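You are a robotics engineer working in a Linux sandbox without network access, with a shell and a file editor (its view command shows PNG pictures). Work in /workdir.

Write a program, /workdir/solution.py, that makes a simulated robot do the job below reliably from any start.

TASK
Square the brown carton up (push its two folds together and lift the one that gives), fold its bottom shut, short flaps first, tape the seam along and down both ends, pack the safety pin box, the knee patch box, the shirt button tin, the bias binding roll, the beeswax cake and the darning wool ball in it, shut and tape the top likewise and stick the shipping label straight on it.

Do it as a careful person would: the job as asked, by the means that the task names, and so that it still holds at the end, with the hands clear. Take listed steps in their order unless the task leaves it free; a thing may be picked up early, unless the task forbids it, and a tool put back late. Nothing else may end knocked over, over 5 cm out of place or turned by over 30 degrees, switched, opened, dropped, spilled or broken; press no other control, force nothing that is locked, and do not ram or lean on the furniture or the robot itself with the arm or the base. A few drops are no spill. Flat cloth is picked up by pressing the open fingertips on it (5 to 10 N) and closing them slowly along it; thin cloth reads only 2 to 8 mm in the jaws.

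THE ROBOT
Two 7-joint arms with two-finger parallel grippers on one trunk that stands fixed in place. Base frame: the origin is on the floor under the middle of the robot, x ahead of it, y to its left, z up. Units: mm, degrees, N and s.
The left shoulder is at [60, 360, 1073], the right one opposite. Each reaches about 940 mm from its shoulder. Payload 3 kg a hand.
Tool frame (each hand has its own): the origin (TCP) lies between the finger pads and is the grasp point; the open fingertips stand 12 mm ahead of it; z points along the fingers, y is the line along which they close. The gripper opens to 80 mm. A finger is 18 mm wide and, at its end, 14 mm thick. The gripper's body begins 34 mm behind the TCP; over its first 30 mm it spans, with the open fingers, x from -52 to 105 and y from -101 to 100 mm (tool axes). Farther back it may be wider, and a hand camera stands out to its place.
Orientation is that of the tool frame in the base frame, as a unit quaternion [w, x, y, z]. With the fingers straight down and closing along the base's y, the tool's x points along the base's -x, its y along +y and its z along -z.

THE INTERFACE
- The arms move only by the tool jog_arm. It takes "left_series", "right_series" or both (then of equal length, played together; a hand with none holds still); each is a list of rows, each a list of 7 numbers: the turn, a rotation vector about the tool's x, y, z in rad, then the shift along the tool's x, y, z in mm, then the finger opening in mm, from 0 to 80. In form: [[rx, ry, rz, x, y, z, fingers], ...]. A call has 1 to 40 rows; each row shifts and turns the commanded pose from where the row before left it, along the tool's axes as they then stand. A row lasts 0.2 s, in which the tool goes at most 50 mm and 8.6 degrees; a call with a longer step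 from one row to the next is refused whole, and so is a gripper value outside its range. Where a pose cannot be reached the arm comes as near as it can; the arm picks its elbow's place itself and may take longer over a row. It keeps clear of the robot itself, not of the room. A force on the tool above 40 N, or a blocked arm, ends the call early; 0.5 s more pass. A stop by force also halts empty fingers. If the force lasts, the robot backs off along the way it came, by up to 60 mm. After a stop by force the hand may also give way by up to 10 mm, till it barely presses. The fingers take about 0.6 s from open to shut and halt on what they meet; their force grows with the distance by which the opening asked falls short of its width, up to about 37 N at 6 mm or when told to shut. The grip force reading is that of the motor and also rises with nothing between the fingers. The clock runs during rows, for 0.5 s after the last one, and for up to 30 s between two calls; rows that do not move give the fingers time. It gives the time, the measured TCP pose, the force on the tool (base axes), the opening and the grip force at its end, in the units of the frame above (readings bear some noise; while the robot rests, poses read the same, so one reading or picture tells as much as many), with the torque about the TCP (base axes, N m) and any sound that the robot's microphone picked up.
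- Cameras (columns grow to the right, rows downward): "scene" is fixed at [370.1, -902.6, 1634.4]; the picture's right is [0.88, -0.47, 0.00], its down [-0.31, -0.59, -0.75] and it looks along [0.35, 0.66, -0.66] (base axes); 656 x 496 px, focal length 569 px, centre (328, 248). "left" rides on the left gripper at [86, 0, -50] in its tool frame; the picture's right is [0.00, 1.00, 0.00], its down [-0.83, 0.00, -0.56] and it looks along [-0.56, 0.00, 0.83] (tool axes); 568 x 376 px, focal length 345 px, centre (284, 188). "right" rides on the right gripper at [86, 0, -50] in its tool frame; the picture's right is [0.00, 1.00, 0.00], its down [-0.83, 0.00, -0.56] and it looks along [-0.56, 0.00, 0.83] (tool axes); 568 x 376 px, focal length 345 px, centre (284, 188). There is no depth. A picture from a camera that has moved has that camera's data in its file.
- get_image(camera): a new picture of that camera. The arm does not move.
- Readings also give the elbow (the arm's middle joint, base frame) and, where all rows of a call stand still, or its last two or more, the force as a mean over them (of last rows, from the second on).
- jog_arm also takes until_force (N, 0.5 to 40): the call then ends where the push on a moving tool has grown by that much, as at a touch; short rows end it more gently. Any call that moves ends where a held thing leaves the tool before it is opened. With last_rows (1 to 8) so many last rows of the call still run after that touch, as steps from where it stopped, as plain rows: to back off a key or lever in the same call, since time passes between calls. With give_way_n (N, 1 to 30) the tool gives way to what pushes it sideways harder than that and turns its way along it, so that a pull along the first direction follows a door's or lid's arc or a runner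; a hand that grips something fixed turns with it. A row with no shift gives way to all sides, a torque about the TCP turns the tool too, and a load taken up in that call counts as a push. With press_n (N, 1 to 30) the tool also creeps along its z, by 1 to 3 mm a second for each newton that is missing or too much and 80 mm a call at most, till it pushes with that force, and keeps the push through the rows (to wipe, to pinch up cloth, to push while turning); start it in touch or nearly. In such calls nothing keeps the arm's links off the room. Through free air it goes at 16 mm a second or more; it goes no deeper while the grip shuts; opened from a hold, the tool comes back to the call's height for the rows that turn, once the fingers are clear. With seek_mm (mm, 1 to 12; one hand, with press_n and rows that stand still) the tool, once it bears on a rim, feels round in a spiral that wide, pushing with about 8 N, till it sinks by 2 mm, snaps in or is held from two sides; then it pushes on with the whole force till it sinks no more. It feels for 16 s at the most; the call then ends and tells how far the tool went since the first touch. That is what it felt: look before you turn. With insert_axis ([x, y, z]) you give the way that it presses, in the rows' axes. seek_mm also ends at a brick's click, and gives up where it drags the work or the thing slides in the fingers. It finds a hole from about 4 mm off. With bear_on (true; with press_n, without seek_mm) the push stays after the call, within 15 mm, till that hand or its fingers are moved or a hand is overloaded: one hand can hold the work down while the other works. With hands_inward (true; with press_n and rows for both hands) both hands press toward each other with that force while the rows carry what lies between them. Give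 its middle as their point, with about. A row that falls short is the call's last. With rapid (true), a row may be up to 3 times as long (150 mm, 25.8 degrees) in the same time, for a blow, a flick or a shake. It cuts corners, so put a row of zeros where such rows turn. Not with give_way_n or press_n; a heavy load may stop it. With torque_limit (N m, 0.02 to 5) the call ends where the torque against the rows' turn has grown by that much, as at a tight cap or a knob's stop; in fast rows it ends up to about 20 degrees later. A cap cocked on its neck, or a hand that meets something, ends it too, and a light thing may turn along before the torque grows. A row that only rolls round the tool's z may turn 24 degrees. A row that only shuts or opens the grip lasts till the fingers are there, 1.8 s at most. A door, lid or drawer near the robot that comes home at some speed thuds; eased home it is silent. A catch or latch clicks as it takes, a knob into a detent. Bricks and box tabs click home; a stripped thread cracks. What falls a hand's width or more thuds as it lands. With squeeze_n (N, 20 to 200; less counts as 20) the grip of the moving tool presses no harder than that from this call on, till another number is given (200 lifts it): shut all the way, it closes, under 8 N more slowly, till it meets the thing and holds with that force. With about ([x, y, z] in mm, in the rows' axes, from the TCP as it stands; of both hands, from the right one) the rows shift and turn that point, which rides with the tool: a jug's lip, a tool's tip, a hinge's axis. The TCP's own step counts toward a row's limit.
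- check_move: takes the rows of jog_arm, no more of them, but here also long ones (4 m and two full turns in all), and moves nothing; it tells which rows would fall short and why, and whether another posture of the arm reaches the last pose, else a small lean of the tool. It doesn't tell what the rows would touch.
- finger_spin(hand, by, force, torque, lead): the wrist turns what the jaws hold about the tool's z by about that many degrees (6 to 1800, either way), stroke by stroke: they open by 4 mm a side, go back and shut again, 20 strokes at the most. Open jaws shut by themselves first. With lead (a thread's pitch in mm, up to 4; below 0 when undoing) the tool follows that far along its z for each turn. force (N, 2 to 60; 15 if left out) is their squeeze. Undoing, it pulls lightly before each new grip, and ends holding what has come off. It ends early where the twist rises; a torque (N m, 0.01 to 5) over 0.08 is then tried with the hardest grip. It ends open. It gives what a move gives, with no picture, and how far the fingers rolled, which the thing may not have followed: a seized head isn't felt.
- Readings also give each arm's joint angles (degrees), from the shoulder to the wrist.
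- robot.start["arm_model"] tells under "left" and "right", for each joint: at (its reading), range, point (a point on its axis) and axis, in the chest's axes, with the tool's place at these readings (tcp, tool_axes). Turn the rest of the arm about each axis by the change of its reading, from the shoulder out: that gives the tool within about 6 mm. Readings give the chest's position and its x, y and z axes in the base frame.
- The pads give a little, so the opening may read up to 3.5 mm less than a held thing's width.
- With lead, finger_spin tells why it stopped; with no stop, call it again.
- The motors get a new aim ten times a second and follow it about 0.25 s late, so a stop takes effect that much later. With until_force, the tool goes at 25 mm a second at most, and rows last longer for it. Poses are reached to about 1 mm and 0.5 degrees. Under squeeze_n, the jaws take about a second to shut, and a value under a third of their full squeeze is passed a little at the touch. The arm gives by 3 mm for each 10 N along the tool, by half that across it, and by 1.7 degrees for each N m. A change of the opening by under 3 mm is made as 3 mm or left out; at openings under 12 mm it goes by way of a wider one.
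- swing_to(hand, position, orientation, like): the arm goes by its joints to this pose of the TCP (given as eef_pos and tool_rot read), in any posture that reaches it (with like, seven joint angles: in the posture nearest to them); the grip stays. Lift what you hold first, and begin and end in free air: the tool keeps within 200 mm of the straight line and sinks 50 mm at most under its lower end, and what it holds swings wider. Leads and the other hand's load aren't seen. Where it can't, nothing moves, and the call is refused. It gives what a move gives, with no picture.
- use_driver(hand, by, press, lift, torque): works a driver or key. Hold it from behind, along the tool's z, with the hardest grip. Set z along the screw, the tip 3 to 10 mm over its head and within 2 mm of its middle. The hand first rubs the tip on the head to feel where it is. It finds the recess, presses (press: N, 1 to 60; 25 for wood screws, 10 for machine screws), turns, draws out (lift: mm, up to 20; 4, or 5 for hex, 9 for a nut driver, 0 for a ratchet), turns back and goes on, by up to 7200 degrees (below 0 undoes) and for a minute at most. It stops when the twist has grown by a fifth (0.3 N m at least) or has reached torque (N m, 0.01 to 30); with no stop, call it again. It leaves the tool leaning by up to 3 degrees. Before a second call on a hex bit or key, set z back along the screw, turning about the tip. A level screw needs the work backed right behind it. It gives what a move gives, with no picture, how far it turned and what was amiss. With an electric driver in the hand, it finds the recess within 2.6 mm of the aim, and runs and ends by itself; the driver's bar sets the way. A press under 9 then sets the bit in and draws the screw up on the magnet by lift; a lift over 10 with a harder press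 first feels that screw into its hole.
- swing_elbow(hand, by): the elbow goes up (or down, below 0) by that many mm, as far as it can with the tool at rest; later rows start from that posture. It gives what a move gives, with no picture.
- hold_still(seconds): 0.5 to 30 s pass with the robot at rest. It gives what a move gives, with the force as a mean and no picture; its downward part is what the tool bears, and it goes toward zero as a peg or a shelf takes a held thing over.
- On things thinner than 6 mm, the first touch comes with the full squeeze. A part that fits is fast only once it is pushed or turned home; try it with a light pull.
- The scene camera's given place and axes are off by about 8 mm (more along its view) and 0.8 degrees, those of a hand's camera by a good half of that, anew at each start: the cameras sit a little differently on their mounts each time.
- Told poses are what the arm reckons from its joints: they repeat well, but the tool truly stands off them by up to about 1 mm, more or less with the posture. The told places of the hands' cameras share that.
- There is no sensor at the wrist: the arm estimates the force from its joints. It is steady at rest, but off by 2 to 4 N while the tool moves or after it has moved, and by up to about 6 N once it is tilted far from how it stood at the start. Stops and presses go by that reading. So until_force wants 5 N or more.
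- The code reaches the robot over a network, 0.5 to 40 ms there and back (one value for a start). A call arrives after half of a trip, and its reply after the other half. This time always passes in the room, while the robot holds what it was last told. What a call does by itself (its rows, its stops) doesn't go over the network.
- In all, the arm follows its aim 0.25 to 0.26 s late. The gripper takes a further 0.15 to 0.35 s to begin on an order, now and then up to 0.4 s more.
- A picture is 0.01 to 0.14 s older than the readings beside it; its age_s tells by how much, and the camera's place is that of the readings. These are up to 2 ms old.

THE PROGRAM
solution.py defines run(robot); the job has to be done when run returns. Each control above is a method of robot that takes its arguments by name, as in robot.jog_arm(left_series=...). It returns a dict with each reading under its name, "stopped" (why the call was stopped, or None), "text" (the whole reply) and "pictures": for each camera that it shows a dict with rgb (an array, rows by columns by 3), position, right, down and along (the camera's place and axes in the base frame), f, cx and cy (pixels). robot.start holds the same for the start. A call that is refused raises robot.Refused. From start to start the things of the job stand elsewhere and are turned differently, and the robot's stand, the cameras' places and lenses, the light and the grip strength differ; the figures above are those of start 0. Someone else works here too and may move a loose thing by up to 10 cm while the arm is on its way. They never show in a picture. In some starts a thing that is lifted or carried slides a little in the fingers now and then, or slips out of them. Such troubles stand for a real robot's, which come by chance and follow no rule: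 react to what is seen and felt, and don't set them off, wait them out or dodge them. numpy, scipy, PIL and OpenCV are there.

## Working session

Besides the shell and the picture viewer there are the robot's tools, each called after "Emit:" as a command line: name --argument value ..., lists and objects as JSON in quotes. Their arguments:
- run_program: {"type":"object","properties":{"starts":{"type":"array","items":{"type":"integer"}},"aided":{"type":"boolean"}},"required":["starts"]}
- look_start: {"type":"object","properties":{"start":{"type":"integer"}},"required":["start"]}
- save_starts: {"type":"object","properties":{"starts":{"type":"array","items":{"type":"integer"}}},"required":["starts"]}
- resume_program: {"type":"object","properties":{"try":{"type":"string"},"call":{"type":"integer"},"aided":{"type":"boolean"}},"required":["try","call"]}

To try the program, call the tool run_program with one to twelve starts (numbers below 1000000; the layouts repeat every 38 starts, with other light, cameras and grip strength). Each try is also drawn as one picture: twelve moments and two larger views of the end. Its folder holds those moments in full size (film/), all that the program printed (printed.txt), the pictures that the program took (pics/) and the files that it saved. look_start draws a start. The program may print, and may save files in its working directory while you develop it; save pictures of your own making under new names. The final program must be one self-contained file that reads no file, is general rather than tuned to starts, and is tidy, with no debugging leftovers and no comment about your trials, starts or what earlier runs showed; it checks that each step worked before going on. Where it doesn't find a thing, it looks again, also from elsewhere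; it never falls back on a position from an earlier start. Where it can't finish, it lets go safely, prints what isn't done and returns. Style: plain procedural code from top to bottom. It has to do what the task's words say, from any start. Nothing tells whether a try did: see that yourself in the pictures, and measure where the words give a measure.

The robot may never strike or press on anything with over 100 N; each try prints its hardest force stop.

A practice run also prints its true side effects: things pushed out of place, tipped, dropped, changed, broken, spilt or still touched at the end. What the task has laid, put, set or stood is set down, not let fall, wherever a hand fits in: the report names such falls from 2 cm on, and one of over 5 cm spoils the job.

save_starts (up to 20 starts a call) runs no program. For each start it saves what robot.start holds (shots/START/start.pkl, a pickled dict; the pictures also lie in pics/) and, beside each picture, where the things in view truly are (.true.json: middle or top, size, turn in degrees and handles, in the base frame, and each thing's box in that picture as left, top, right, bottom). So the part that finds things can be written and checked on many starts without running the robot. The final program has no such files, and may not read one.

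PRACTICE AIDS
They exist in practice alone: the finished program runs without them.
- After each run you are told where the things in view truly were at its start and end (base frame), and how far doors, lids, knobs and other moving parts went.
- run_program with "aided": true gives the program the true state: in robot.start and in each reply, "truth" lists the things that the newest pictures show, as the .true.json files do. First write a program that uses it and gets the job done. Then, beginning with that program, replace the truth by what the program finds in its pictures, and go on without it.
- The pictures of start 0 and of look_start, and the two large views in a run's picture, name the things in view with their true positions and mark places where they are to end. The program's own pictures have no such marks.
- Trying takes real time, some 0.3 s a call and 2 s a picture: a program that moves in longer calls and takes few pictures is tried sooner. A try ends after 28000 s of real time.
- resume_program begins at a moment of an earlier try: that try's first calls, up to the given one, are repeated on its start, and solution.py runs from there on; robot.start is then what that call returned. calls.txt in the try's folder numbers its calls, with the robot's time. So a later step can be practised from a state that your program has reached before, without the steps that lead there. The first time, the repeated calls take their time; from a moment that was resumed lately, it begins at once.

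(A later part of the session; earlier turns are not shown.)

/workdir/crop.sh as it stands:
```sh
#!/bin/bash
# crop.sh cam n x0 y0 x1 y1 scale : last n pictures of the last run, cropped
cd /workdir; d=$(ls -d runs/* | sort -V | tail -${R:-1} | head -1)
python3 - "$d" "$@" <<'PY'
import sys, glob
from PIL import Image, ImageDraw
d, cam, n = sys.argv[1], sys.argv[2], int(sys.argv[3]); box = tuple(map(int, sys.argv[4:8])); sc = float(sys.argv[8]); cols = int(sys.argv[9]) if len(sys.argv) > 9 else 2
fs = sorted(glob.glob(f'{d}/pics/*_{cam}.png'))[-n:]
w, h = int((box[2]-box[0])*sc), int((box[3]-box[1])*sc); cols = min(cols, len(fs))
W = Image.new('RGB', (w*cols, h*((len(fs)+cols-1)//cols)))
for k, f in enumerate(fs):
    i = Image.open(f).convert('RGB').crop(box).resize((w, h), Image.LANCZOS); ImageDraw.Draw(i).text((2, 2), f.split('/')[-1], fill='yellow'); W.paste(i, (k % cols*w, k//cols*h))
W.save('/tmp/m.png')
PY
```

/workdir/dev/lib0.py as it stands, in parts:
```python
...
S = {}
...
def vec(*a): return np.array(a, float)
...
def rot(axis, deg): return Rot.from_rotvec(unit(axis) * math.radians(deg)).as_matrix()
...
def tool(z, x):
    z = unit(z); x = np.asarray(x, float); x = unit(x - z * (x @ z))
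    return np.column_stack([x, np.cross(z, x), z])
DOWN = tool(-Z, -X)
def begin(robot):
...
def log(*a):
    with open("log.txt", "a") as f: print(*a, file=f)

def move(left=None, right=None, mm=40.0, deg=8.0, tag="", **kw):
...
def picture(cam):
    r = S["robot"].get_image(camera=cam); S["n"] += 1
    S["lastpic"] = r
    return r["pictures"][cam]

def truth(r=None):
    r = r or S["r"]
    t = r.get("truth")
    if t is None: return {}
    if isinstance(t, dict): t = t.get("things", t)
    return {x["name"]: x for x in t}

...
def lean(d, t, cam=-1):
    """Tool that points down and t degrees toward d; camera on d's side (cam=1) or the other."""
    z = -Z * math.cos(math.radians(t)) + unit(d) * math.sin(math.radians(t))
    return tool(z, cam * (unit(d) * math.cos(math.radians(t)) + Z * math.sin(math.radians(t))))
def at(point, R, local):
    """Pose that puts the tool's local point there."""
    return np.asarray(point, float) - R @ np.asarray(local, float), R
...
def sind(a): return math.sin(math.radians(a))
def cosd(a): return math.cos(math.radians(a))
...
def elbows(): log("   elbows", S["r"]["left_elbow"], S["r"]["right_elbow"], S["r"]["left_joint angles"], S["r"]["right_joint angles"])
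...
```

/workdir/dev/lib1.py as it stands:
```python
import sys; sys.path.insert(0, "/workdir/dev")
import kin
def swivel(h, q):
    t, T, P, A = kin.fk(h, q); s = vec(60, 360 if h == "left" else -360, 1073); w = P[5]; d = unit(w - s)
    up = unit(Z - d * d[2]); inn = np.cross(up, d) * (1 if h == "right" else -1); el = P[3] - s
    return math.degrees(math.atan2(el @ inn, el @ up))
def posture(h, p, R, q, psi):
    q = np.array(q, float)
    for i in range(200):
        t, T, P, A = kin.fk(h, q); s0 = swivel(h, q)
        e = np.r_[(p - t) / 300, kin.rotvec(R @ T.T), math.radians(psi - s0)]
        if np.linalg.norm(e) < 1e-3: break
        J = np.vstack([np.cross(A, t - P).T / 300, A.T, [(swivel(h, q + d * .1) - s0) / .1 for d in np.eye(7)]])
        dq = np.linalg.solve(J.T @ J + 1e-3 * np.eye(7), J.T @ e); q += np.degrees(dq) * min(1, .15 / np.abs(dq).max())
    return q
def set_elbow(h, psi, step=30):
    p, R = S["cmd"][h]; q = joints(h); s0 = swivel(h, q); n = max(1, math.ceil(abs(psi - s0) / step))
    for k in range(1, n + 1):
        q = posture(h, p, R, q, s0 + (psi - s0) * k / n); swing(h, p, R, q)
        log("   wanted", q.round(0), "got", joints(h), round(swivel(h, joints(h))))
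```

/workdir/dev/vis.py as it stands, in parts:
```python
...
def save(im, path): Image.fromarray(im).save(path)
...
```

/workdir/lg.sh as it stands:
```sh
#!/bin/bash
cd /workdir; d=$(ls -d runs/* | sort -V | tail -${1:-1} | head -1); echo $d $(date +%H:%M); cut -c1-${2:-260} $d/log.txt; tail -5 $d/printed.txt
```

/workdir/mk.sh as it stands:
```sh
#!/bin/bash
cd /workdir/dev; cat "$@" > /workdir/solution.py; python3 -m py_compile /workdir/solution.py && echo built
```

```bash
cd /workdir; ./lg.sh 1 240
```

```text
runs/062_start8 00:55
[263]  t=583 |l 618,560,1149.2 e=1.8/0.4 F=1.9,2.2,0.5 g=40.2 |r 622,270,1119.2 e=1.9/0.9 F=0.9,0.3,-7.0 g=22.0
   elbows [188.2, 487.9, 1345.0] [301.2, -187.0, 1209.0] [-60.6, 20.8, 35.8, 86.7, 23.7, 94.1, 63.6] [22.0, 56.9, 58.2, 76.2, -140.7, 81.6, -131.7]
-45.77581960549667 -13.216742635981173
[264] swing t=584 |l 618,560,1149.2 e=1.8/0.4 F=2.1,2.5,0.5 g=40.2 |r 620,270,1119.8 e=0.5/0.3 F=2.3,0.6,-7.5 g=22.0
   wanted [  32.   48.   39.   75. -127.   74. -126.] got [  32.6   47.6   38.5   75.2 -126.8   73.9 -126. ] -28
[265] swing t=586 |l 618,560,1149.1 e=1.8/0.4 F=1.9,2.5,0.5 g=40.2 |r 621,270,1119.8 e=0.3/0.2 F=1.2,0.7,-7.1 g=22.0
   wanted [  48.   43.   15.   74. -113.   65. -122.] got [  47.4   42.5   14.8   74.1 -113.6   65.  -122.1] -10
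[266] swing t=587 |l 618,560,1149.1 e=1.9/0.4 F=1.7,2.5,0.1 g=40.2 |r 621,270,1119.8 e=0.5/0.3 F=2.3,0.7,-6.0 g=22.0
   wanted [  65.   42.  -12.   73. -100.   56. -119.] got [  65.    42.4  -12.1   73.2  -99.5   55.2 -119.7] 8
[267] swing t=589 |l 618,560,1149.2 e=1.8/0.4 F=1.8,2.3,-0.1 g=40.2 |r 621,270,1119.4 e=0.7/0.1 F=2.1,-0.3,-6.9 g=22.0
   wanted [  80.   47.  -36.   73.  -85.   46. -119.] got [  79.3   47.   -35.4   73.1  -85.3   46.2 -119. ] 25
[268] swing t=590 |l 618,560,1149.2 e=1.9/0.4 F=1.6,2.3,-0.4 g=40.2 |r 621,270,1120.2 e=0.5/0.1 F=1.8,0.2,-7.2 g=22.0
   wanted [  90.   56.  -57.   74.  -68.   36. -122.] got [  89.6   54.8  -55.2   73.8  -69.4   36.8 -121. ] 43
[269] swing t=591 |l 618,560,1149.2 e=1.8/0.4 F=1.2,2.7,-0.4 g=40.2 |r 621,270,1119.9 e=0.5/0.3 F=1.6,-1.1,-6.7 g=22.0
   wanted [  97.   66.  -73.   76.  -46.   27. -129.] got [  96.    65.1  -71.    75.4  -49.1   28.8 -127.9] 60
[270] swing t=592 |l 618,560,1149.2 e=1.8/0.4 F=1.2,2.5,-0.4 g=40.2 |r 621,270,1120.2 e=0.3/0.2 F=2.7,0.3,-6.6 g=22.0
   wanted [ 100.   80.  -86.   79.  -16.   21. -145.] got [  99.5   77.7  -84.4   78.1  -20.1   21.8 -142.7] 78
[271]  t=594 |l 618,560,1149.4 e=1.8/0.4 F=0.7,2.7,0.1 g=40.2 |r 620,310,1050.0 e=0.9/0.8 F=1.7,0.5,-3.5 g=22.0
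   elbows [188.2, 487.9, 1345.0] [122.0, -41.2, 1102.0] [-60.6, 20.8, 35.8, 86.7, 23.7, 94.1, 63.6] [93.3, 81.6, -77.9, 65.0, -25.9, 29.7, -155.8]
[272]  t=597 |l 579,499,1249.1 e=1.8/0.4 F=1.6,1.5,-1.1 g=20.2 |r 620,310,1049.6 e=0.4/0.8 F=2.1,0.6,-3.3 g=22.0
[273] swing t=598 |l 580,500,1250.1 e=0.1/0.2 F=0.4,1.9,-0.7 g=20.2 |r 620,310,1049.6 e=0.5/0.8 F=1.9,1.5,-3.6 g=22.0
   wanted [-55. -22.  32. 119.  24.  58. -31.] got [-53.7 -21.2  31.1 118.5  23.7  58.2 -30.9] 14
[274]  t=603 |l 636,-54,1011.5 e=0.6/0.2 F=0.7,1.1,-1.0 g=20.2 |r 620,310,1049.8 e=0.7/0.8 F=2.5,1.0,-3.3 g=22.0
   elbows [137.9, 119.2, 1280.0] [122.9, -41.1, 1103.0] [-91.1, -42.6, 117.7, 97.9, 33.7, 46.6, 19.6] [93.2, 81.4, -77.7, 64.8, -25.9, 29.9, -156.0]
75.02135448120748 37.5141391869409
[276]  t=605 |l 631,-54,989.8 e=15.0/0.3 F=0.8,1.8,0.8 g=20.2 |r 619,310,1049.2 e=0.7/1.1 F=1.1,0.0,-6.2 g=22.0 <stopped in row 9 (left hand): the force on the tool changed by as much as was asked>
   carton anchored: [716.0, 26.0, 927.0] yaw -89.0 tilt 90 BTFk=90 BWk=91 FTF=90 LTF=90 LW=89 RTF=90 RW=89 
[277]  t=609 |l 631,-54,989.8 e=0.0/0.0 F=0.9,1.4,0.5 g=20.2 |r 620,314,1067.0 e=0.5/0.5 F=2.0,0.5,-5.6 g=22.0
   carton : [716.0, 26.0, 927.0] yaw -89.0 tilt 90 BTFk=90 BWk=91 FTF=90 LTF=90 LW=89 RTF=90 RW=89 
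[278]  t=609 |l 631,-54,989.8 e=0.1/0.1 F=0.7,1.2,0.8 g=20.2 |r 620,313,1064.7 e=0.6/0.6 F=2.3,1.2,-6.5 g=22.0
[279]  t=610 |l 631,-55,989.8 e=0.1/0.1 F=0.6,1.2,0.7 g=20.2 |r 620,311,1065.4 e=0.6/0.6 F=1.7,1.7,-7.3 g=22.0
[280]  t=611 |l 631,-55,989.8 e=0.1/0.1 F=0.6,1.0,1.2 g=20.2 |r 620,309,1065.6 e=0.8/0.9 F=2.3,1.5,-7.0 g=22.0
[281]  t=614 |l 631,-55,989.8 e=0.1/0.1 F=0.6,1.1,0.8 g=20.2 |r 621,308,1016.4 e=1.0/0.4 F=1.5,1.9,-6.7 g=22.0
   carton down: [717.0, 21.0, 927.0] yaw -89.0 tilt 90 BTFk=90 BWk=91 FTF=90 LTF=90 LW=89 RTF=90 RW=89 
   gun  [('teal tape gun', {'centre': [636.0, 260.0, 1017.0], 'yaw': -89.0, 'tilt': 90})]
   elbows [137.8, 117.1, 1277.0] [124.0, -39.8, 1080.8] [-91.4, -42.8, 119.7, 99.9, 34.0, 43.8, 19.7] [93.2, 85.9, -79.4, 64.6, -22.2, 29.4, -143.9]
[283]  t=616 |l 631,-54,989.8 e=0.0/0.1 F=0.5,1.2,1.2 g=20.2 |r 621,276,1058.0 e=0.9/0.3 F=1.0,0.7,-6.8 g=22.0
[284]  t=617 |l 631,-54,989.8 e=0.1/0.0 F=0.6,1.5,1.0 g=20.2 |r 621,262,1071.6 e=1.1/0.3 F=2.8,0.8,-7.0 g=22.0
[285]  t=618 |l 631,-54,989.8 e=0.1/0.1 F=0.7,1.2,0.2 g=20.2 |r 621,245,1082.5 e=0.6/0.5 F=1.2,1.2,-7.4 g=22.0
[286]  t=620 |l 631,-55,989.8 e=0.1/0.1 F=0.7,1.6,0.9 g=20.2 |r 621,229,1092.3 e=0.8/0.2 F=2.4,1.3,-6.6 g=22.0 <heard: snap>
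[288]  t=623 |l 631,-54,989.8 e=0.1/0.1 F=0.7,1.4,0.3 g=20.2 |r 620,332,1068.8 e=1.2/0.1 F=2.5,1.1,-7.3 g=22.0
   carton : [717.0, 20.0, 927.0] yaw -89.0 tilt 90 BTFk=90 BWk=91 FTF=90 LTF=90 LW=89 RTF=90 RW=89 
[289]  t=628 |l 578,501,1248.1 e=2.7/0.1 F=0.9,0.1,-1.5 g=20.2 |r 620,333,1069.1 e=1.2/0.1 F=2.1,1.1,-8.0 g=22.0
[290]  t=634 |l 578,501,1247.4 e=3.1/0.2 F=0.9,0.7,-1.9 g=20.2 |r 628,-222,1221.5 e=1.7/0.4 F=1.2,1.6,-6.1 g=22.0
   elbows [62.2, 300.8, 1394.1] [85.9, -469.1, 1379.9] [-50.1, -20.8, 28.1, 119.3, 22.2, 57.2, -29.9] [69.3, -26.3, -49.8, 135.4, -147.9, 40.2, -51.8]
[291]  t=638 |l 669,236,1029.3 e=1.8/0.4 F=0.6,2.8,1.4 g=20.2 |r 628,-222,1221.2 e=2.0/0.3 F=1.6,0.5,-7.2 g=22.0
[293] swing t=639 |l 669,235,1029.2 e=1.8/0.4 F=0.9,1.3,0.7 g=20.2 |r 628,-220,1222.4 e=0.6/0.3 F=2.3,0.2,-7.2 g=22.0
   wanted [  66.  -24.  -46.  135. -147.   39.  -50.] got [  65.2  -24.1  -46.2  134.8 -147.3   38.5  -50. ] -20
   elbows [258.9, 494.9, 1293.8] [82.0, -455.0, 1385.1] [-52.5, 40.2, 67.2, 101.0, -0.2, 66.2, -97.0] [65.2, -24.1, -46.2, 134.8, -147.3, 38.5, -50.0]
[294]  t=646 |l 670,235,1029.1 e=1.8/0.4 F=0.0,1.9,0.4 g=20.2 |r 689,-364,1183.0 e=0.7/0.3 F=1.1,-0.4,-6.4 g=22.0
   elbows [258.9, 494.9, 1293.8] [218.0, -445.9, 1346.0] [-52.6, 40.2, 67.2, 101.0, -0.2, 66.1, -97.0] [126.4, -25.1, -112.6, 84.9, -23.1, 85.3, 6.5]
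[295]  t=649 |l 669,236,1029.2 e=1.8/0.4 F=-0.3,1.8,0.0 g=20.2 |r 689,-363,944.0 e=0.6/0.5 F=0.0,0.1,-4.3 g=22.0
[296]  t=650 |l 669,235,1029.1 e=1.9/0.4 F=-0.4,1.7,-0.1 g=20.2 |r 689,-363,923.9 e=0.9/0.5 F=0.8,1.3,-4.9 g=22.0
   carton down: [717.0, 20.0, 927.0] yaw -89.0 tilt 90 BBFk=90 BTFk=90 BWk=91 FBF=90 FTF=90 LBF=90 LTF=90 LW=89 RTF=90 RW=89 
   gun  [('teal tape gun', {'centre': [732.0, -339.0, 909.0], 'yaw': 7.0, 'tilt': 0})]
[298]  t=652 |l 670,235,1029.1 e=1.8/0.4 F=-0.1,2.1,0.5 g=20.2 |r 689,-364,1053.1 e=1.2/0.0 F=1.2,-1.4,-1.4 g=50.0
   carton laid: [717.0, 20.0, 927.0] yaw -89.0 tilt 90 BBFk=90 BTFk=90 BWk=91 FBF=90 FTF=90 LBF=90 LTF=90 LW=89 RW=89 
   gun  [('teal tape gun', {'centre': [733.0, -340.0, 909.0], 'yaw': 7.0, 'tilt': 0})]
[300]  t=658 |l 670,236,1028.8 e=2.2/0.4 F=1.8,2.3,-0.1 g=20.2 |r 559,-504,1056.5 e=0.8/0.3 F=1.5,0.7,-3.6 g=50.0
   elbows [258.9, 494.9, 1293.8] [4.1, -607.0, 1279.1] [-52.6, 40.2, 67.2, 101.0, -0.2, 66.1, -97.0] [58.3, -51.0, -84.0, 140.0, -149.9, 11.8, -83.5]
[302]  t=664 |l 669,235,1029.4 e=1.7/0.4 F=1.5,2.0,0.5 g=20.2 |r 575,-450,1043.9 e=0.4/0.2 F=-0.4,-0.7,-2.6 g=50.0
   elbows [258.9, 494.9, 1293.8] [79.0, -585.0, 1309.1] [-52.5, 40.2, 67.2, 101.0, -0.2, 66.1, -97.0] [74.4, -46.3, -72.7, 137.7, -80.1, 62.4, 85.3]
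{'name': 'label feeder', 'centre': [694.0, -505.0, 917.0], 'size': [120.0, 118.0, 75.0], 'yaw': -89.0, 'tilt': 0, 'foot_top_z': [880.0, 955.0]} {'name': 'shipping label', 'centre': [669.0, -505.0, 955.0], 'size': [76.0, 114.0, 0.0], 'yaw': 
```

```bash
cd /workdir; python3 - <<'PYEOF'
from PIL import Image
import glob
d='/workdir/runs/062_start8/pics/'
fs=sorted(glob.glob(d+'*_left.png'))[-1:]+sorted(glob.glob(d+'*_right.png'))[-2:]+sorted(glob.glob(d+'*_scene.png'))[-3:-2]
W=Image.new('RGB',(1136,752))
for k,f in enumerate(fs): W.paste(Image.open(f).crop((0,0,568,376)),(k%2*568,k//2*376))
W.save('/tmp/m.png'); print(fs)
PYEOF
```

```text
['/workdir/runs/062_start8/pics/361_left.png', '/workdir/runs/062_start8/pics/370_right.png', '/workdir/runs/062_start8/pics/372_right.png', '/workdir/runs/062_start8/pics/356_scene.png']
```

View /tmp/m.png

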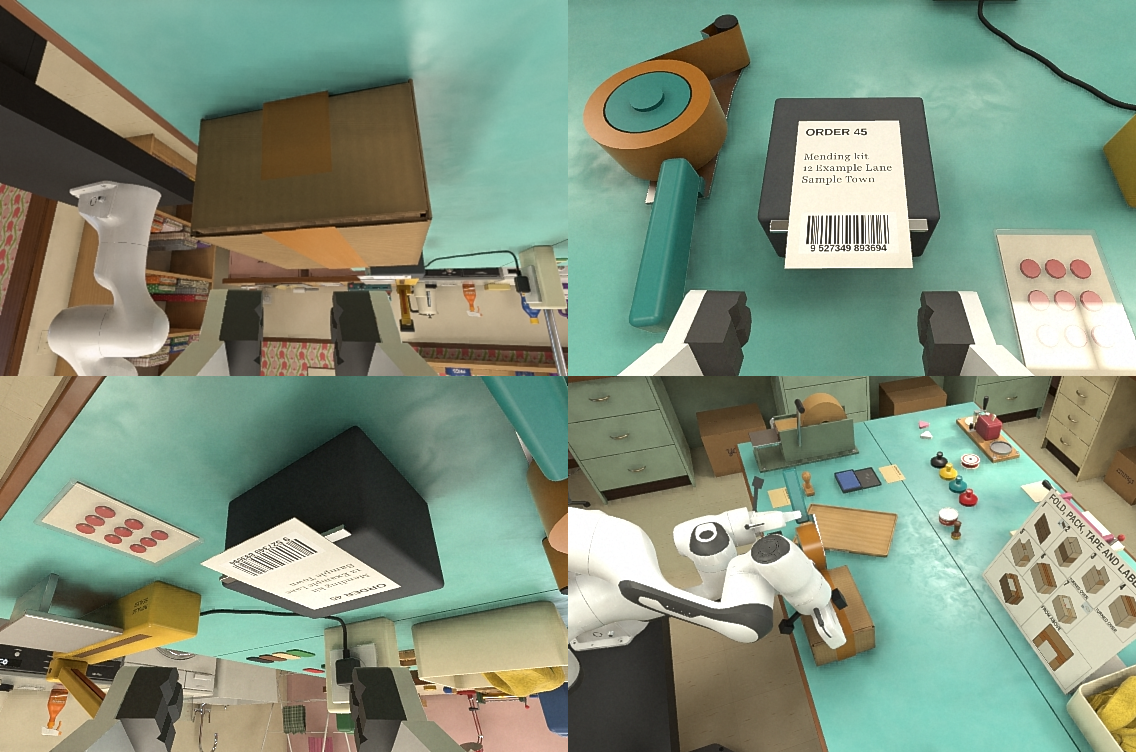

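```bash
cd /workdir; cat > dev/e46.py <<'PYEOF'
RESUME = ("062_start8", 302)
C = vec(640.5, 18, 975); e = rot(Z, 1) @ Y; l = rot(Z, 1) @ X
def go(robot):
    begin(robot)
    def lab(tag):
        picture("scene"); log("   label", tag, [(n, t["centre"], t["yaw"], t.get("tilt"), t["size"]) for n, t in truth(S["lastpic"]).items() if "label" in n])
    d = rot(Z, 1) @ X; s = np.cross(Z, d); E = vec(669, -505, 955) - d * 57
    T = lambda t, d=d: tool(d * cosd(t) - Z * sind(t), np.cross(d, Z))
    move(left=[(vec(620, 330, 1150), DOWN)], right=[(E - d * 60 + Z * 90, T(40), 36)]); elbows()
    move(right=[(E - d * 25 + Z * 4, T(35))], mm=20); lab("near")
    move(right=[(E + d * 7, T(35))], mm=6); lab("in"); picture("right")
    move(right=[(None, None, 0)], squeeze_n=200); lab("pinched"); picture("right")
    move(right=[(E + d * 7 + Z * 15, T(35))], mm=4); lab("15"); picture("right")
    move(right=[(E - d * 10 + Z * 45, T(20))], mm=6); lab("45"); picture("right")
    move(right=[(E - d * 20 + Z * 130, T(20))], mm=15); lab("130"); picture("right")
PYEOF
./mk.sh lib0.py lib1.py e46.py
```

```text
built
```

Emit:
resume_program --try "062_start8" --call 302 --aided true

```text
start 8: the program ran to its end; ended at 677 s after 18 calls; force stops 0; side effects: kit label is still touched; picture: runs/063_start8/film.png
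truly, at the start (base frame, mm): brown carton middle [655.0, 56.0, 882.0], turned -54.0 degrees; safety pin box middle [681.0, 374.0, 896.0], turned -27.0 degrees; brown carton inside top [623.0, 33.0, 958.0], turned -54.0 degrees; knee patch box middle [760.0, 327.0, 898.0], turned -35.0 degrees; shirt button tin middle [839.0, 280.0, 897.0], turned -27.0 degrees; bias binding roll middle [728.0, 453.0, 899.0], turned -35.0 degrees; beeswax cake middle [807.0, 406.0, 896.0], turned -27.0 degrees; darning wool ball middle [886.0, 359.0, 901.0], turned -35.0 degrees; shipping label middle [669.0, -505.0, 955.0], turned -89.0 degrees; brown carton back bottom flap middle [675.0, -115.0, 891.0], turned to 0.0 degrees (shut 90.0, open 0.0); brown carton front bottom flap middle [587.0, 7.0, 882.0], turned to 0.0 degrees (shut 90.0, open 0.0); brown carton left bottom flap middle [570.0, 37.0, 888.0], turned to 0.0 degrees (shut 90.0, open 0.0); brown carton back wall middle [743.0, -65.0, 891.0], turned to 178.0 degrees (shut 90.0, open 0.0); brown carton left wall middle [635.0, 84.0, 888.0], turned to 2.0 degrees (shut 90.0, open 0.0); teal tape gun middle [729.0, -338.0, 909.0], turned 7.0 degrees; brown carton back top flap middle [811.0, -16.0, 891.0], turned to 0.0 degrees (shut 90.0, open 0.0)
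truly, at the end (base frame, mm): shipping label middle [635.0, -506.0, 1058.0], turned -90.0 degrees; label feeder middle [694.0, -505.0, 917.0], turned -89.0 degrees; teal tape gun middle [733.0, -340.0, 909.0], turned 7.0 degrees; order tray middle [784.0, 367.0, 887.0], turned -31.0 degrees; brown carton back top flap middle [602.0, 17.0, 974.0], turned to 90.0 degrees (shut 90.0, open 0.0); brown carton front top flap middle [679.0, 19.0, 973.0], turned to 90.0 degrees (shut 90.0, open 0.0); rubber stamp middle [720.0, 610.0, 919.0], turned -90.0 degrees; repair ticket middle [620.0, 610.0, 881.0], turned -90.0 degrees; brown carton back wall middle [564.0, 16.0, 928.0], turned to 90.9 degrees (shut 90.0, open 0.0); brown carton right top flap middle [641.0, -56.0, 970.0], turned to 89.7 degrees (shut 90.0, open 0.0); bag sealer plug middle [993.0, -670.0, 965.0], turned -90.0 degrees; brown carton right wall middle [641.0, -94.0, 928.0], turned to 89.1 degrees (shut 90.0, open 0.0); bag sealer cord middle [857.0, -803.0, 887.0]
truly, parts that move: brown carton back bottom flap turns from 90 (shut) to 0 (open) degrees: 0 at the start, 0 to 0 on the way, 0 at the end; brown carton front bottom flap turns from 90 (shut) to 0 (open) degrees: 0 at the start, 0 to 0 on the way, 0 at the end; brown carton left bottom flap turns from 90 (shut) to 0 (open) degrees: 0 at the start, 0 to 0 on the way, 0 at the end; brown carton back wall turns from 90 (shut) to 0 (open) degrees: 178 at the start, 90.9 to 178 on the way, 90.9 at the end; brown carton left wall turns from 90 (shut) to 0 (open) degrees: 2 at the start, 2 to 89.1 on the way, 89.1 at the end; brown carton back top flap turns from 90 (shut) to 0 (open) degrees: 0 at the start, 0 to 90 on the way, 90 at the end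; brown carton left top flap turns from 90 (shut) to 0 (open) degrees: 89.7 at the start, 89.7 to 89.7 on the way, 89.7 at the end; gummed tape dispenser lever turns from 0 (shut) to 65 (open) degrees: -0 at the start, -0 to -0 on the way, -0 at the end
```

```bash
cd /workdir; ./lg.sh 1 240; ./crop.sh right 5 84 0 484 376 0.75 5; cp /tmp/m.png /tmp/a.png; ./crop.sh scene 5 280 220 500 470 1.36 5; python3 -c "
from PIL import Image
a=Image.open('/tmp/a.png');b=Image.open('/tmp/m.png');W=Image.new('RGB',(1500,a.height+b.height));W.paste(a,(0,0));W.paste(b,(0,a.height));W.save('/tmp/m.png')"
```

```text
runs/063_start8 00:59
[303]  t=668 |l 619,330,1147.9 e=2.3/0.6 F=-0.3,0.8,-0.9 g=20.2 |r 552,-507,1044.6 e=0.5/0.5 F=0.4,0.8,-2.1 g=36.0
   elbows [140.1, 354.1, 1389.9] [-22.0, -639.0, 1222.0] [-50.1, -0.6, 52.8, 107.5, 1.0, 72.8, 2.6] [57.3, -63.6, -83.4, 146.0, -104.8, 28.2, -44.7]
[304]  t=669 |l 619,330,1148.0 e=2.3/0.6 F=0.1,0.1,-0.8 g=20.2 |r 588,-506,959.0 e=1.1/0.2 F=0.8,-0.4,-2.5 g=36.0
   label near [('shipping label', [669.0, -505.0, 955.0], -89.0, 0, [76.0, 114.0, 0.0]), ('label feeder', [694.0, -505.0, 917.0], -89.0, 0, [120.0, 118.0, 75.0])]
[306]  t=671 |l 619,330,1148.0 e=2.3/0.6 F=-0.4,-0.2,-0.5 g=20.2 |r 620,-506,955.1 e=0.7/0.1 F=0.9,-0.1,-3.3 g=36.0
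   label in [('shipping label', [669.0, -505.0, 955.0], -89.0, 0, [76.0, 114.0, 0.0]), ('label feeder', [694.0, -505.0, 917.0], -89.0, 0, [120.0, 118.0, 75.0])]
[309]  t=672 |l 619,330,1148.2 e=2.3/0.6 F=0.3,-0.7,-0.2 g=20.2 |r 620,-506,963.2 e=8.3/1.8 F=4.6,-1.0,16.6 g=7.0
   label pinched [('shipping label', [669.0, -505.0, 959.0], -89.0, 0, [76.0, 114.0, 0.0]), ('label feeder', [695.0, -505.0, 917.0], -89.0, 0, [120.0, 118.0, 75.0])]
[312]  t=674 |l 619,330,1148.0 e=2.3/0.6 F=0.3,-0.6,-0.3 g=20.2 |r 621,-506,972.8 e=3.6/0.9 F=7.9,1.7,4.3 g=0.5
   label 15 [('shipping label', [663.0, -505.0, 976.0], -89.0, 36, [76.0, 114.0, 0.0]), ('label feeder', [695.0, -505.0, 917.0], -89.0, 0, [120.0, 118.0, 75.0])]
[315]  t=675 |l 619,330,1148.0 e=2.3/0.6 F=0.4,0.4,-0.4 g=20.2 |r 602,-506,1000.6 e=0.7/0.1 F=0.8,1.4,-3.0 g=0.5
   label 45 [('shipping label', [648.0, -506.0, 979.0], -89.0, 27, [76.0, 114.0, 0.0]), ('label feeder', [694.0, -505.0, 917.0], -89.0, 0, [120.0, 118.0, 75.0])]
[318]  t=677 |l 619,330,1148.2 e=2.2/0.6 F=0.5,0.2,-0.4 g=20.2 |r 592,-506,1085.0 e=0.1/0.2 F=0.7,-0.3,-2.5 g=0.5
   label 130 [('shipping label', [635.0, -506.0, 1058.0], -90.0, 34, [76.0, 114.0, 0.0]), ('label feeder', [694.0, -505.0, 917.0], -89.0, 0, [120.0, 118.0, 75.0])]
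```

View /tmp/m.png

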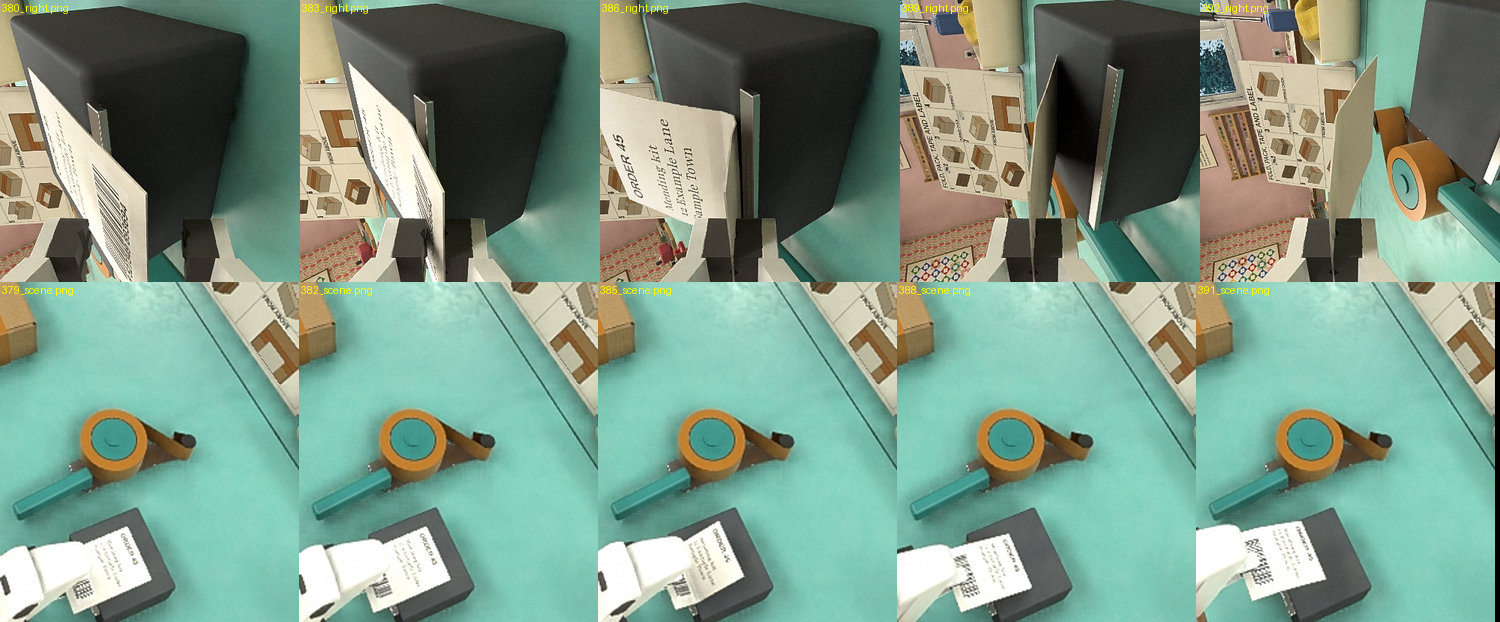

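```bash
cd /workdir; cat > dev/e47.py <<'PYEOF'
RESUME = ("063_start8", 318)
C = vec(640.5, 18, 975); e = rot(Z, 1) @ Y; l = rot(Z, 1) @ X
def go(robot):
    begin(robot)
    def lab(tag):
        picture("scene"); log("   label", tag, [(n, t["centre"], t["yaw"], t.get("tilt")) for n, t in truth(S["lastpic"]).items() if "shipping" in n or n == "brown carton"])
    T = lambda t, d=e: tool(d * cosd(t) - Z * sind(t), np.cross(d, Z))
    B = lambda a, h, b=0: C + e * a + Z * h + l * b
    move(right=[(vec(620, -300, 1130), T(35, rot(Z, 45) @ X)), (B(-20, 120), T(35))]); elbows(); lab("over"); picture("right")
    move(right=[(B(-15, 85), T(35))], mm=8); lab("85"); picture("right")
    move(right=[(B(-30, 55), T(42))], mm=5); lab("55"); picture("right")
    move(right=[(B(-42, 25), T(50))], mm=5); lab("25"); picture("right")
    RL = lean(-e, 25, -1)
    P = lambda a, h, g=40: (*at(B(a, h), RL, (-9, 0, 12)), g)
    move(left=[P(48, 60), P(48, 8)]); move(left=[P(48, -2)], mm=3); lab("pressed")
    move(right=[(None, None, 16)] * 3); lab("open"); picture("right")
    move(right=[(B(-75, 25), T(50))], mm=4); lab("out"); picture("right")
    move(right=[(B(-130, 60), T(50))], mm=10); lab("away"); picture("right")
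    move(left=[P(48, 40)], mm=8); lab("free"); picture("right"); picture("left")
PYEOF
./mk.sh lib0.py lib1.py e47.py
cat > two.sh <<'PYEOF'
#!/bin/bash
python3 -c "
from PIL import Image
a=Image.open('/tmp/a.png');b=Image.open('/tmp/m.png');W=Image.new('RGB',(max(a.width,b.width),a.height+b.height));W.paste(a,(0,0));W.paste(b,(0,a.height));W.save('/tmp/m.png')"
PYEOF
chmod +x two.sh
```

```text
built
```

Emit:
resume_program --try "063_start8" --call 318 --aided true

```text
start 8: the program ran to its end; ended at 699 s after 28 calls; force stops 0; side effects: none; picture: runs/064_start8/film.png
truly, at the start (base frame, mm): brown carton middle [655.0, 56.0, 882.0], turned -54.0 degrees; safety pin box middle [681.0, 374.0, 896.0], turned -27.0 degrees; brown carton inside top [623.0, 33.0, 958.0], turned -54.0 degrees; knee patch box middle [760.0, 327.0, 898.0], turned -35.0 degrees; shirt button tin middle [839.0, 280.0, 897.0], turned -27.0 degrees; bias binding roll middle [728.0, 453.0, 899.0], turned -35.0 degrees; beeswax cake middle [807.0, 406.0, 896.0], turned -27.0 degrees; darning wool ball middle [886.0, 359.0, 901.0], turned -35.0 degrees; shipping label middle [669.0, -505.0, 955.0], turned -89.0 degrees; brown carton back bottom flap middle [675.0, -115.0, 891.0], turned to 0.0 degrees (shut 90.0, open 0.0); brown carton front bottom flap middle [587.0, 7.0, 882.0], turned to 0.0 degrees (shut 90.0, open 0.0); brown carton left bottom flap middle [570.0, 37.0, 888.0], turned to 0.0 degrees (shut 90.0, open 0.0); brown carton back wall middle [743.0, -65.0, 891.0], turned to 178.0 degrees (shut 90.0, open 0.0); brown carton left wall middle [635.0, 84.0, 888.0], turned to 2.0 degrees (shut 90.0, open 0.0); teal tape gun middle [729.0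, -338.0, 909.0], turned 7.0 degrees; brown carton back top flap middle [811.0, -16.0, 891.0], turned to 0.0 degrees (shut 90.0, open 0.0)
truly, at the end (base frame, mm): brown carton middle [717.0, 15.0, 927.0], turned -89.0 degrees; shipping label middle [642.0, 16.0, 975.0], turned 1.0 degrees; brown carton left top flap middle [640.0, 87.0, 970.0], turned to 89.7 degrees (shut 90.0, open 0.0); brown carton right top flap middle [640.0, -60.0, 970.0], turned to 89.7 degrees (shut 90.0, open 0.0); brown carton front top flap middle [679.0, 15.0, 973.0], turned to 90.0 degrees (shut 90.0, open 0.0); brown carton back top flap middle [602.0, 12.0, 974.0], turned to 90.0 degrees (shut 90.0, open 0.0); brown carton left wall middle [639.0, 126.0, 928.0], turned to 89.1 degrees (shut 90.0, open 0.0); brown carton right wall middle [641.0, -98.0, 928.0], turned to 89.1 degrees (shut 90.0, open 0.0); brown carton back wall middle [563.0, 12.0, 928.0], turned to 90.9 degrees (shut 90.0, open 0.0); brown carton right bottom flap middle [640.0, -60.0, 886.0], turned to 89.7 degrees (shut 90.0, open 0.0); teal tape gun middle [733.0, -340.0, 909.0], turned 7.0 degrees; order tray middle [784.0, 367.0, 887.0], turned -31.0 degrees; label feeder middle [694.0, -505.0, 917.0], turned -89.0 degrees
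truly, parts that move: brown carton back bottom flap turns from 90 (shut) to 0 (open) degrees: 0 at the start, 0 to 89.7 on the way, 89.7 at the end; brown carton front bottom flap turns from 90 (shut) to 0 (open) degrees: 0 at the start, 0 to 89.7 on the way, 89.7 at the end; brown carton left bottom flap turns from 90 (shut) to 0 (open) degrees: 0 at the start, 0 to 89.7 on the way, 89.7 at the end; brown carton back wall turns from 90 (shut) to 0 (open) degrees: 178 at the start, 90.9 to 178 on the way, 90.9 at the end; brown carton left wall turns from 90 (shut) to 0 (open) degrees: 2 at the start, 2 to 89.1 on the way, 89.1 at the end; brown carton back top flap turns from 90 (shut) to 0 (open) degrees: 0 at the start, 0 to 90 on the way, 90 at the end; brown carton left top flap turns from 90 (shut) to 0 (open) degrees: 89.7 at the start, 89.7 to 89.7 on the way, 89.7 at the end; brown carton front top flap turns from 90 (shut) to 0 (open) degrees: 90 at the start, 90 to 90 on the way, 90 at the end
```

```bash
cd /workdir; ./lg.sh 1 200; ./crop.sh right 8 84 0 484 376 0.85 4; cp /tmp/m.png /tmp/a.png; ./crop.sh scene 8 190 130 350 300 2.1 4; ./two.sh
```

```text
runs/064_start8 01:01
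[319]  t=680 |l 619,330,1148.4 e=2.1/0.5 F=-0.1,-0.1,-0.2 g=20.2 |r 641,-2,1093.9 e=1.1/0.4 F=2.7,-0.3,0.5 g=0.5
   elbows [140.2, 352.9, 1390.0] [343.2, -515.0, 1122.0] [-50.1, -0.7, 52.7, 107.5, 1.1, 72.8, 2.4] [136.6, -82.6, -84.2, 105.9, -49.2, 47.0, -130.3]
   label over [('brown carton', [717.0, 20.0, 927.0], -89.0, 90), ('shipping label', [641.0, 35.0, 1058.0], 1.0, 46)]
[322]  t=682 |l 619,330,1148.2 e=2.3/0.5 F=0.1,0.4,-0.6 g=20.2 |r 640,3,1058.2 e=2.0/0.3 F=2.7,1.4,0.2 g=0.5
   label 85 [('brown carton', [717.0, 20.0, 927.0], -89.0, 90), ('shipping label', [640.0, 39.0, 1022.0], 1.0, 47)]
[325]  t=684 |l 619,330,1148.2 e=2.3/0.5 F=0.5,0.7,-0.5 g=20.2 |r 641,-13,1028.3 e=1.8/0.2 F=0.2,-0.1,-0.6 g=0.5
   label 55 [('brown carton', [717.0, 20.0, 927.0], -89.0, 90), ('shipping label', [641.0, 32.0, 1004.0], 1.0, 30)]
[328]  t=686 |l 619,330,1148.2 e=2.3/0.5 F=0.4,0.5,-0.5 g=20.2 |r 641,-24,1000.4 e=0.4/0.3 F=1.7,3.0,3.8 g=0.5
   label 25 [('brown carton', [717.0, 16.0, 928.0], -89.0, 90), ('shipping label', [641.0, 23.0, 990.0], 1.0, 2)]
[331]  t=689 |l 639,78,990.1 e=0.9/0.3 F=-0.8,1.4,3.0 g=40.2 |r 641,-24,1000.4 e=0.4/0.4 F=-0.1,1.3,4.4 g=0.5
[332]  t=691 |l 640,78,989.7 e=9.7/0.3 F=-4.2,2.9,24.9 g=40.2 |r 642,-24,1000.4 e=0.5/0.4 F=2.1,2.1,3.0 g=0.5
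   label pressed [('brown carton', [717.0, 15.0, 927.0], -89.0, 90), ('shipping label', [641.0, 23.0, 990.0], 1.0, 1)]
[334]  t=693 |l 640,78,989.7 e=9.7/0.3 F=-3.9,2.8,24.8 g=40.2 |r 641,-24,999.2 e=1.0/0.3 F=-0.2,1.3,2.2 g=16.2
   label open [('brown carton', [717.0, 15.0, 927.0], -89.0, 90), ('shipping label', [642.0, 18.0, 987.0], 1.0, 13)]
[337]  t=695 |l 640,78,989.6 e=9.6/0.3 F=-4.1,3.0,24.9 g=40.2 |r 641,-57,999.0 e=1.1/0.2 F=2.6,1.8,1.4 g=16.0
   label out [('brown carton', [717.0, 15.0, 927.0], -89.0, 90), ('shipping label', [642.0, 16.0, 975.0], 1.0, 0)]
[340]  t=697 |l 640,78,989.6 e=9.6/0.3 F=-4.5,3.2,25.0 g=40.2 |r 643,-113,1034.9 e=1.0/0.3 F=3.3,0.6,-1.8 g=16.5
   label away [('brown carton', [717.0, 15.0, 927.0], -89.0, 90), ('shipping label', [642.0, 16.0, 975.0], 1.0, 0)]
[343]  t=699 |l 639,79,1020.8 e=1.4/0.2 F=0.8,2.0,-0.9 g=40.2 |r 644,-113,1034.1 e=1.5/0.3 F=3.2,0.6,-1.9 g=16.5
   label free [('brown carton', [717.0, 15.0, 927.0], -89.0, 90), ('shipping label', [642.0, 16.0, 975.0], 1.0, 0)]
```

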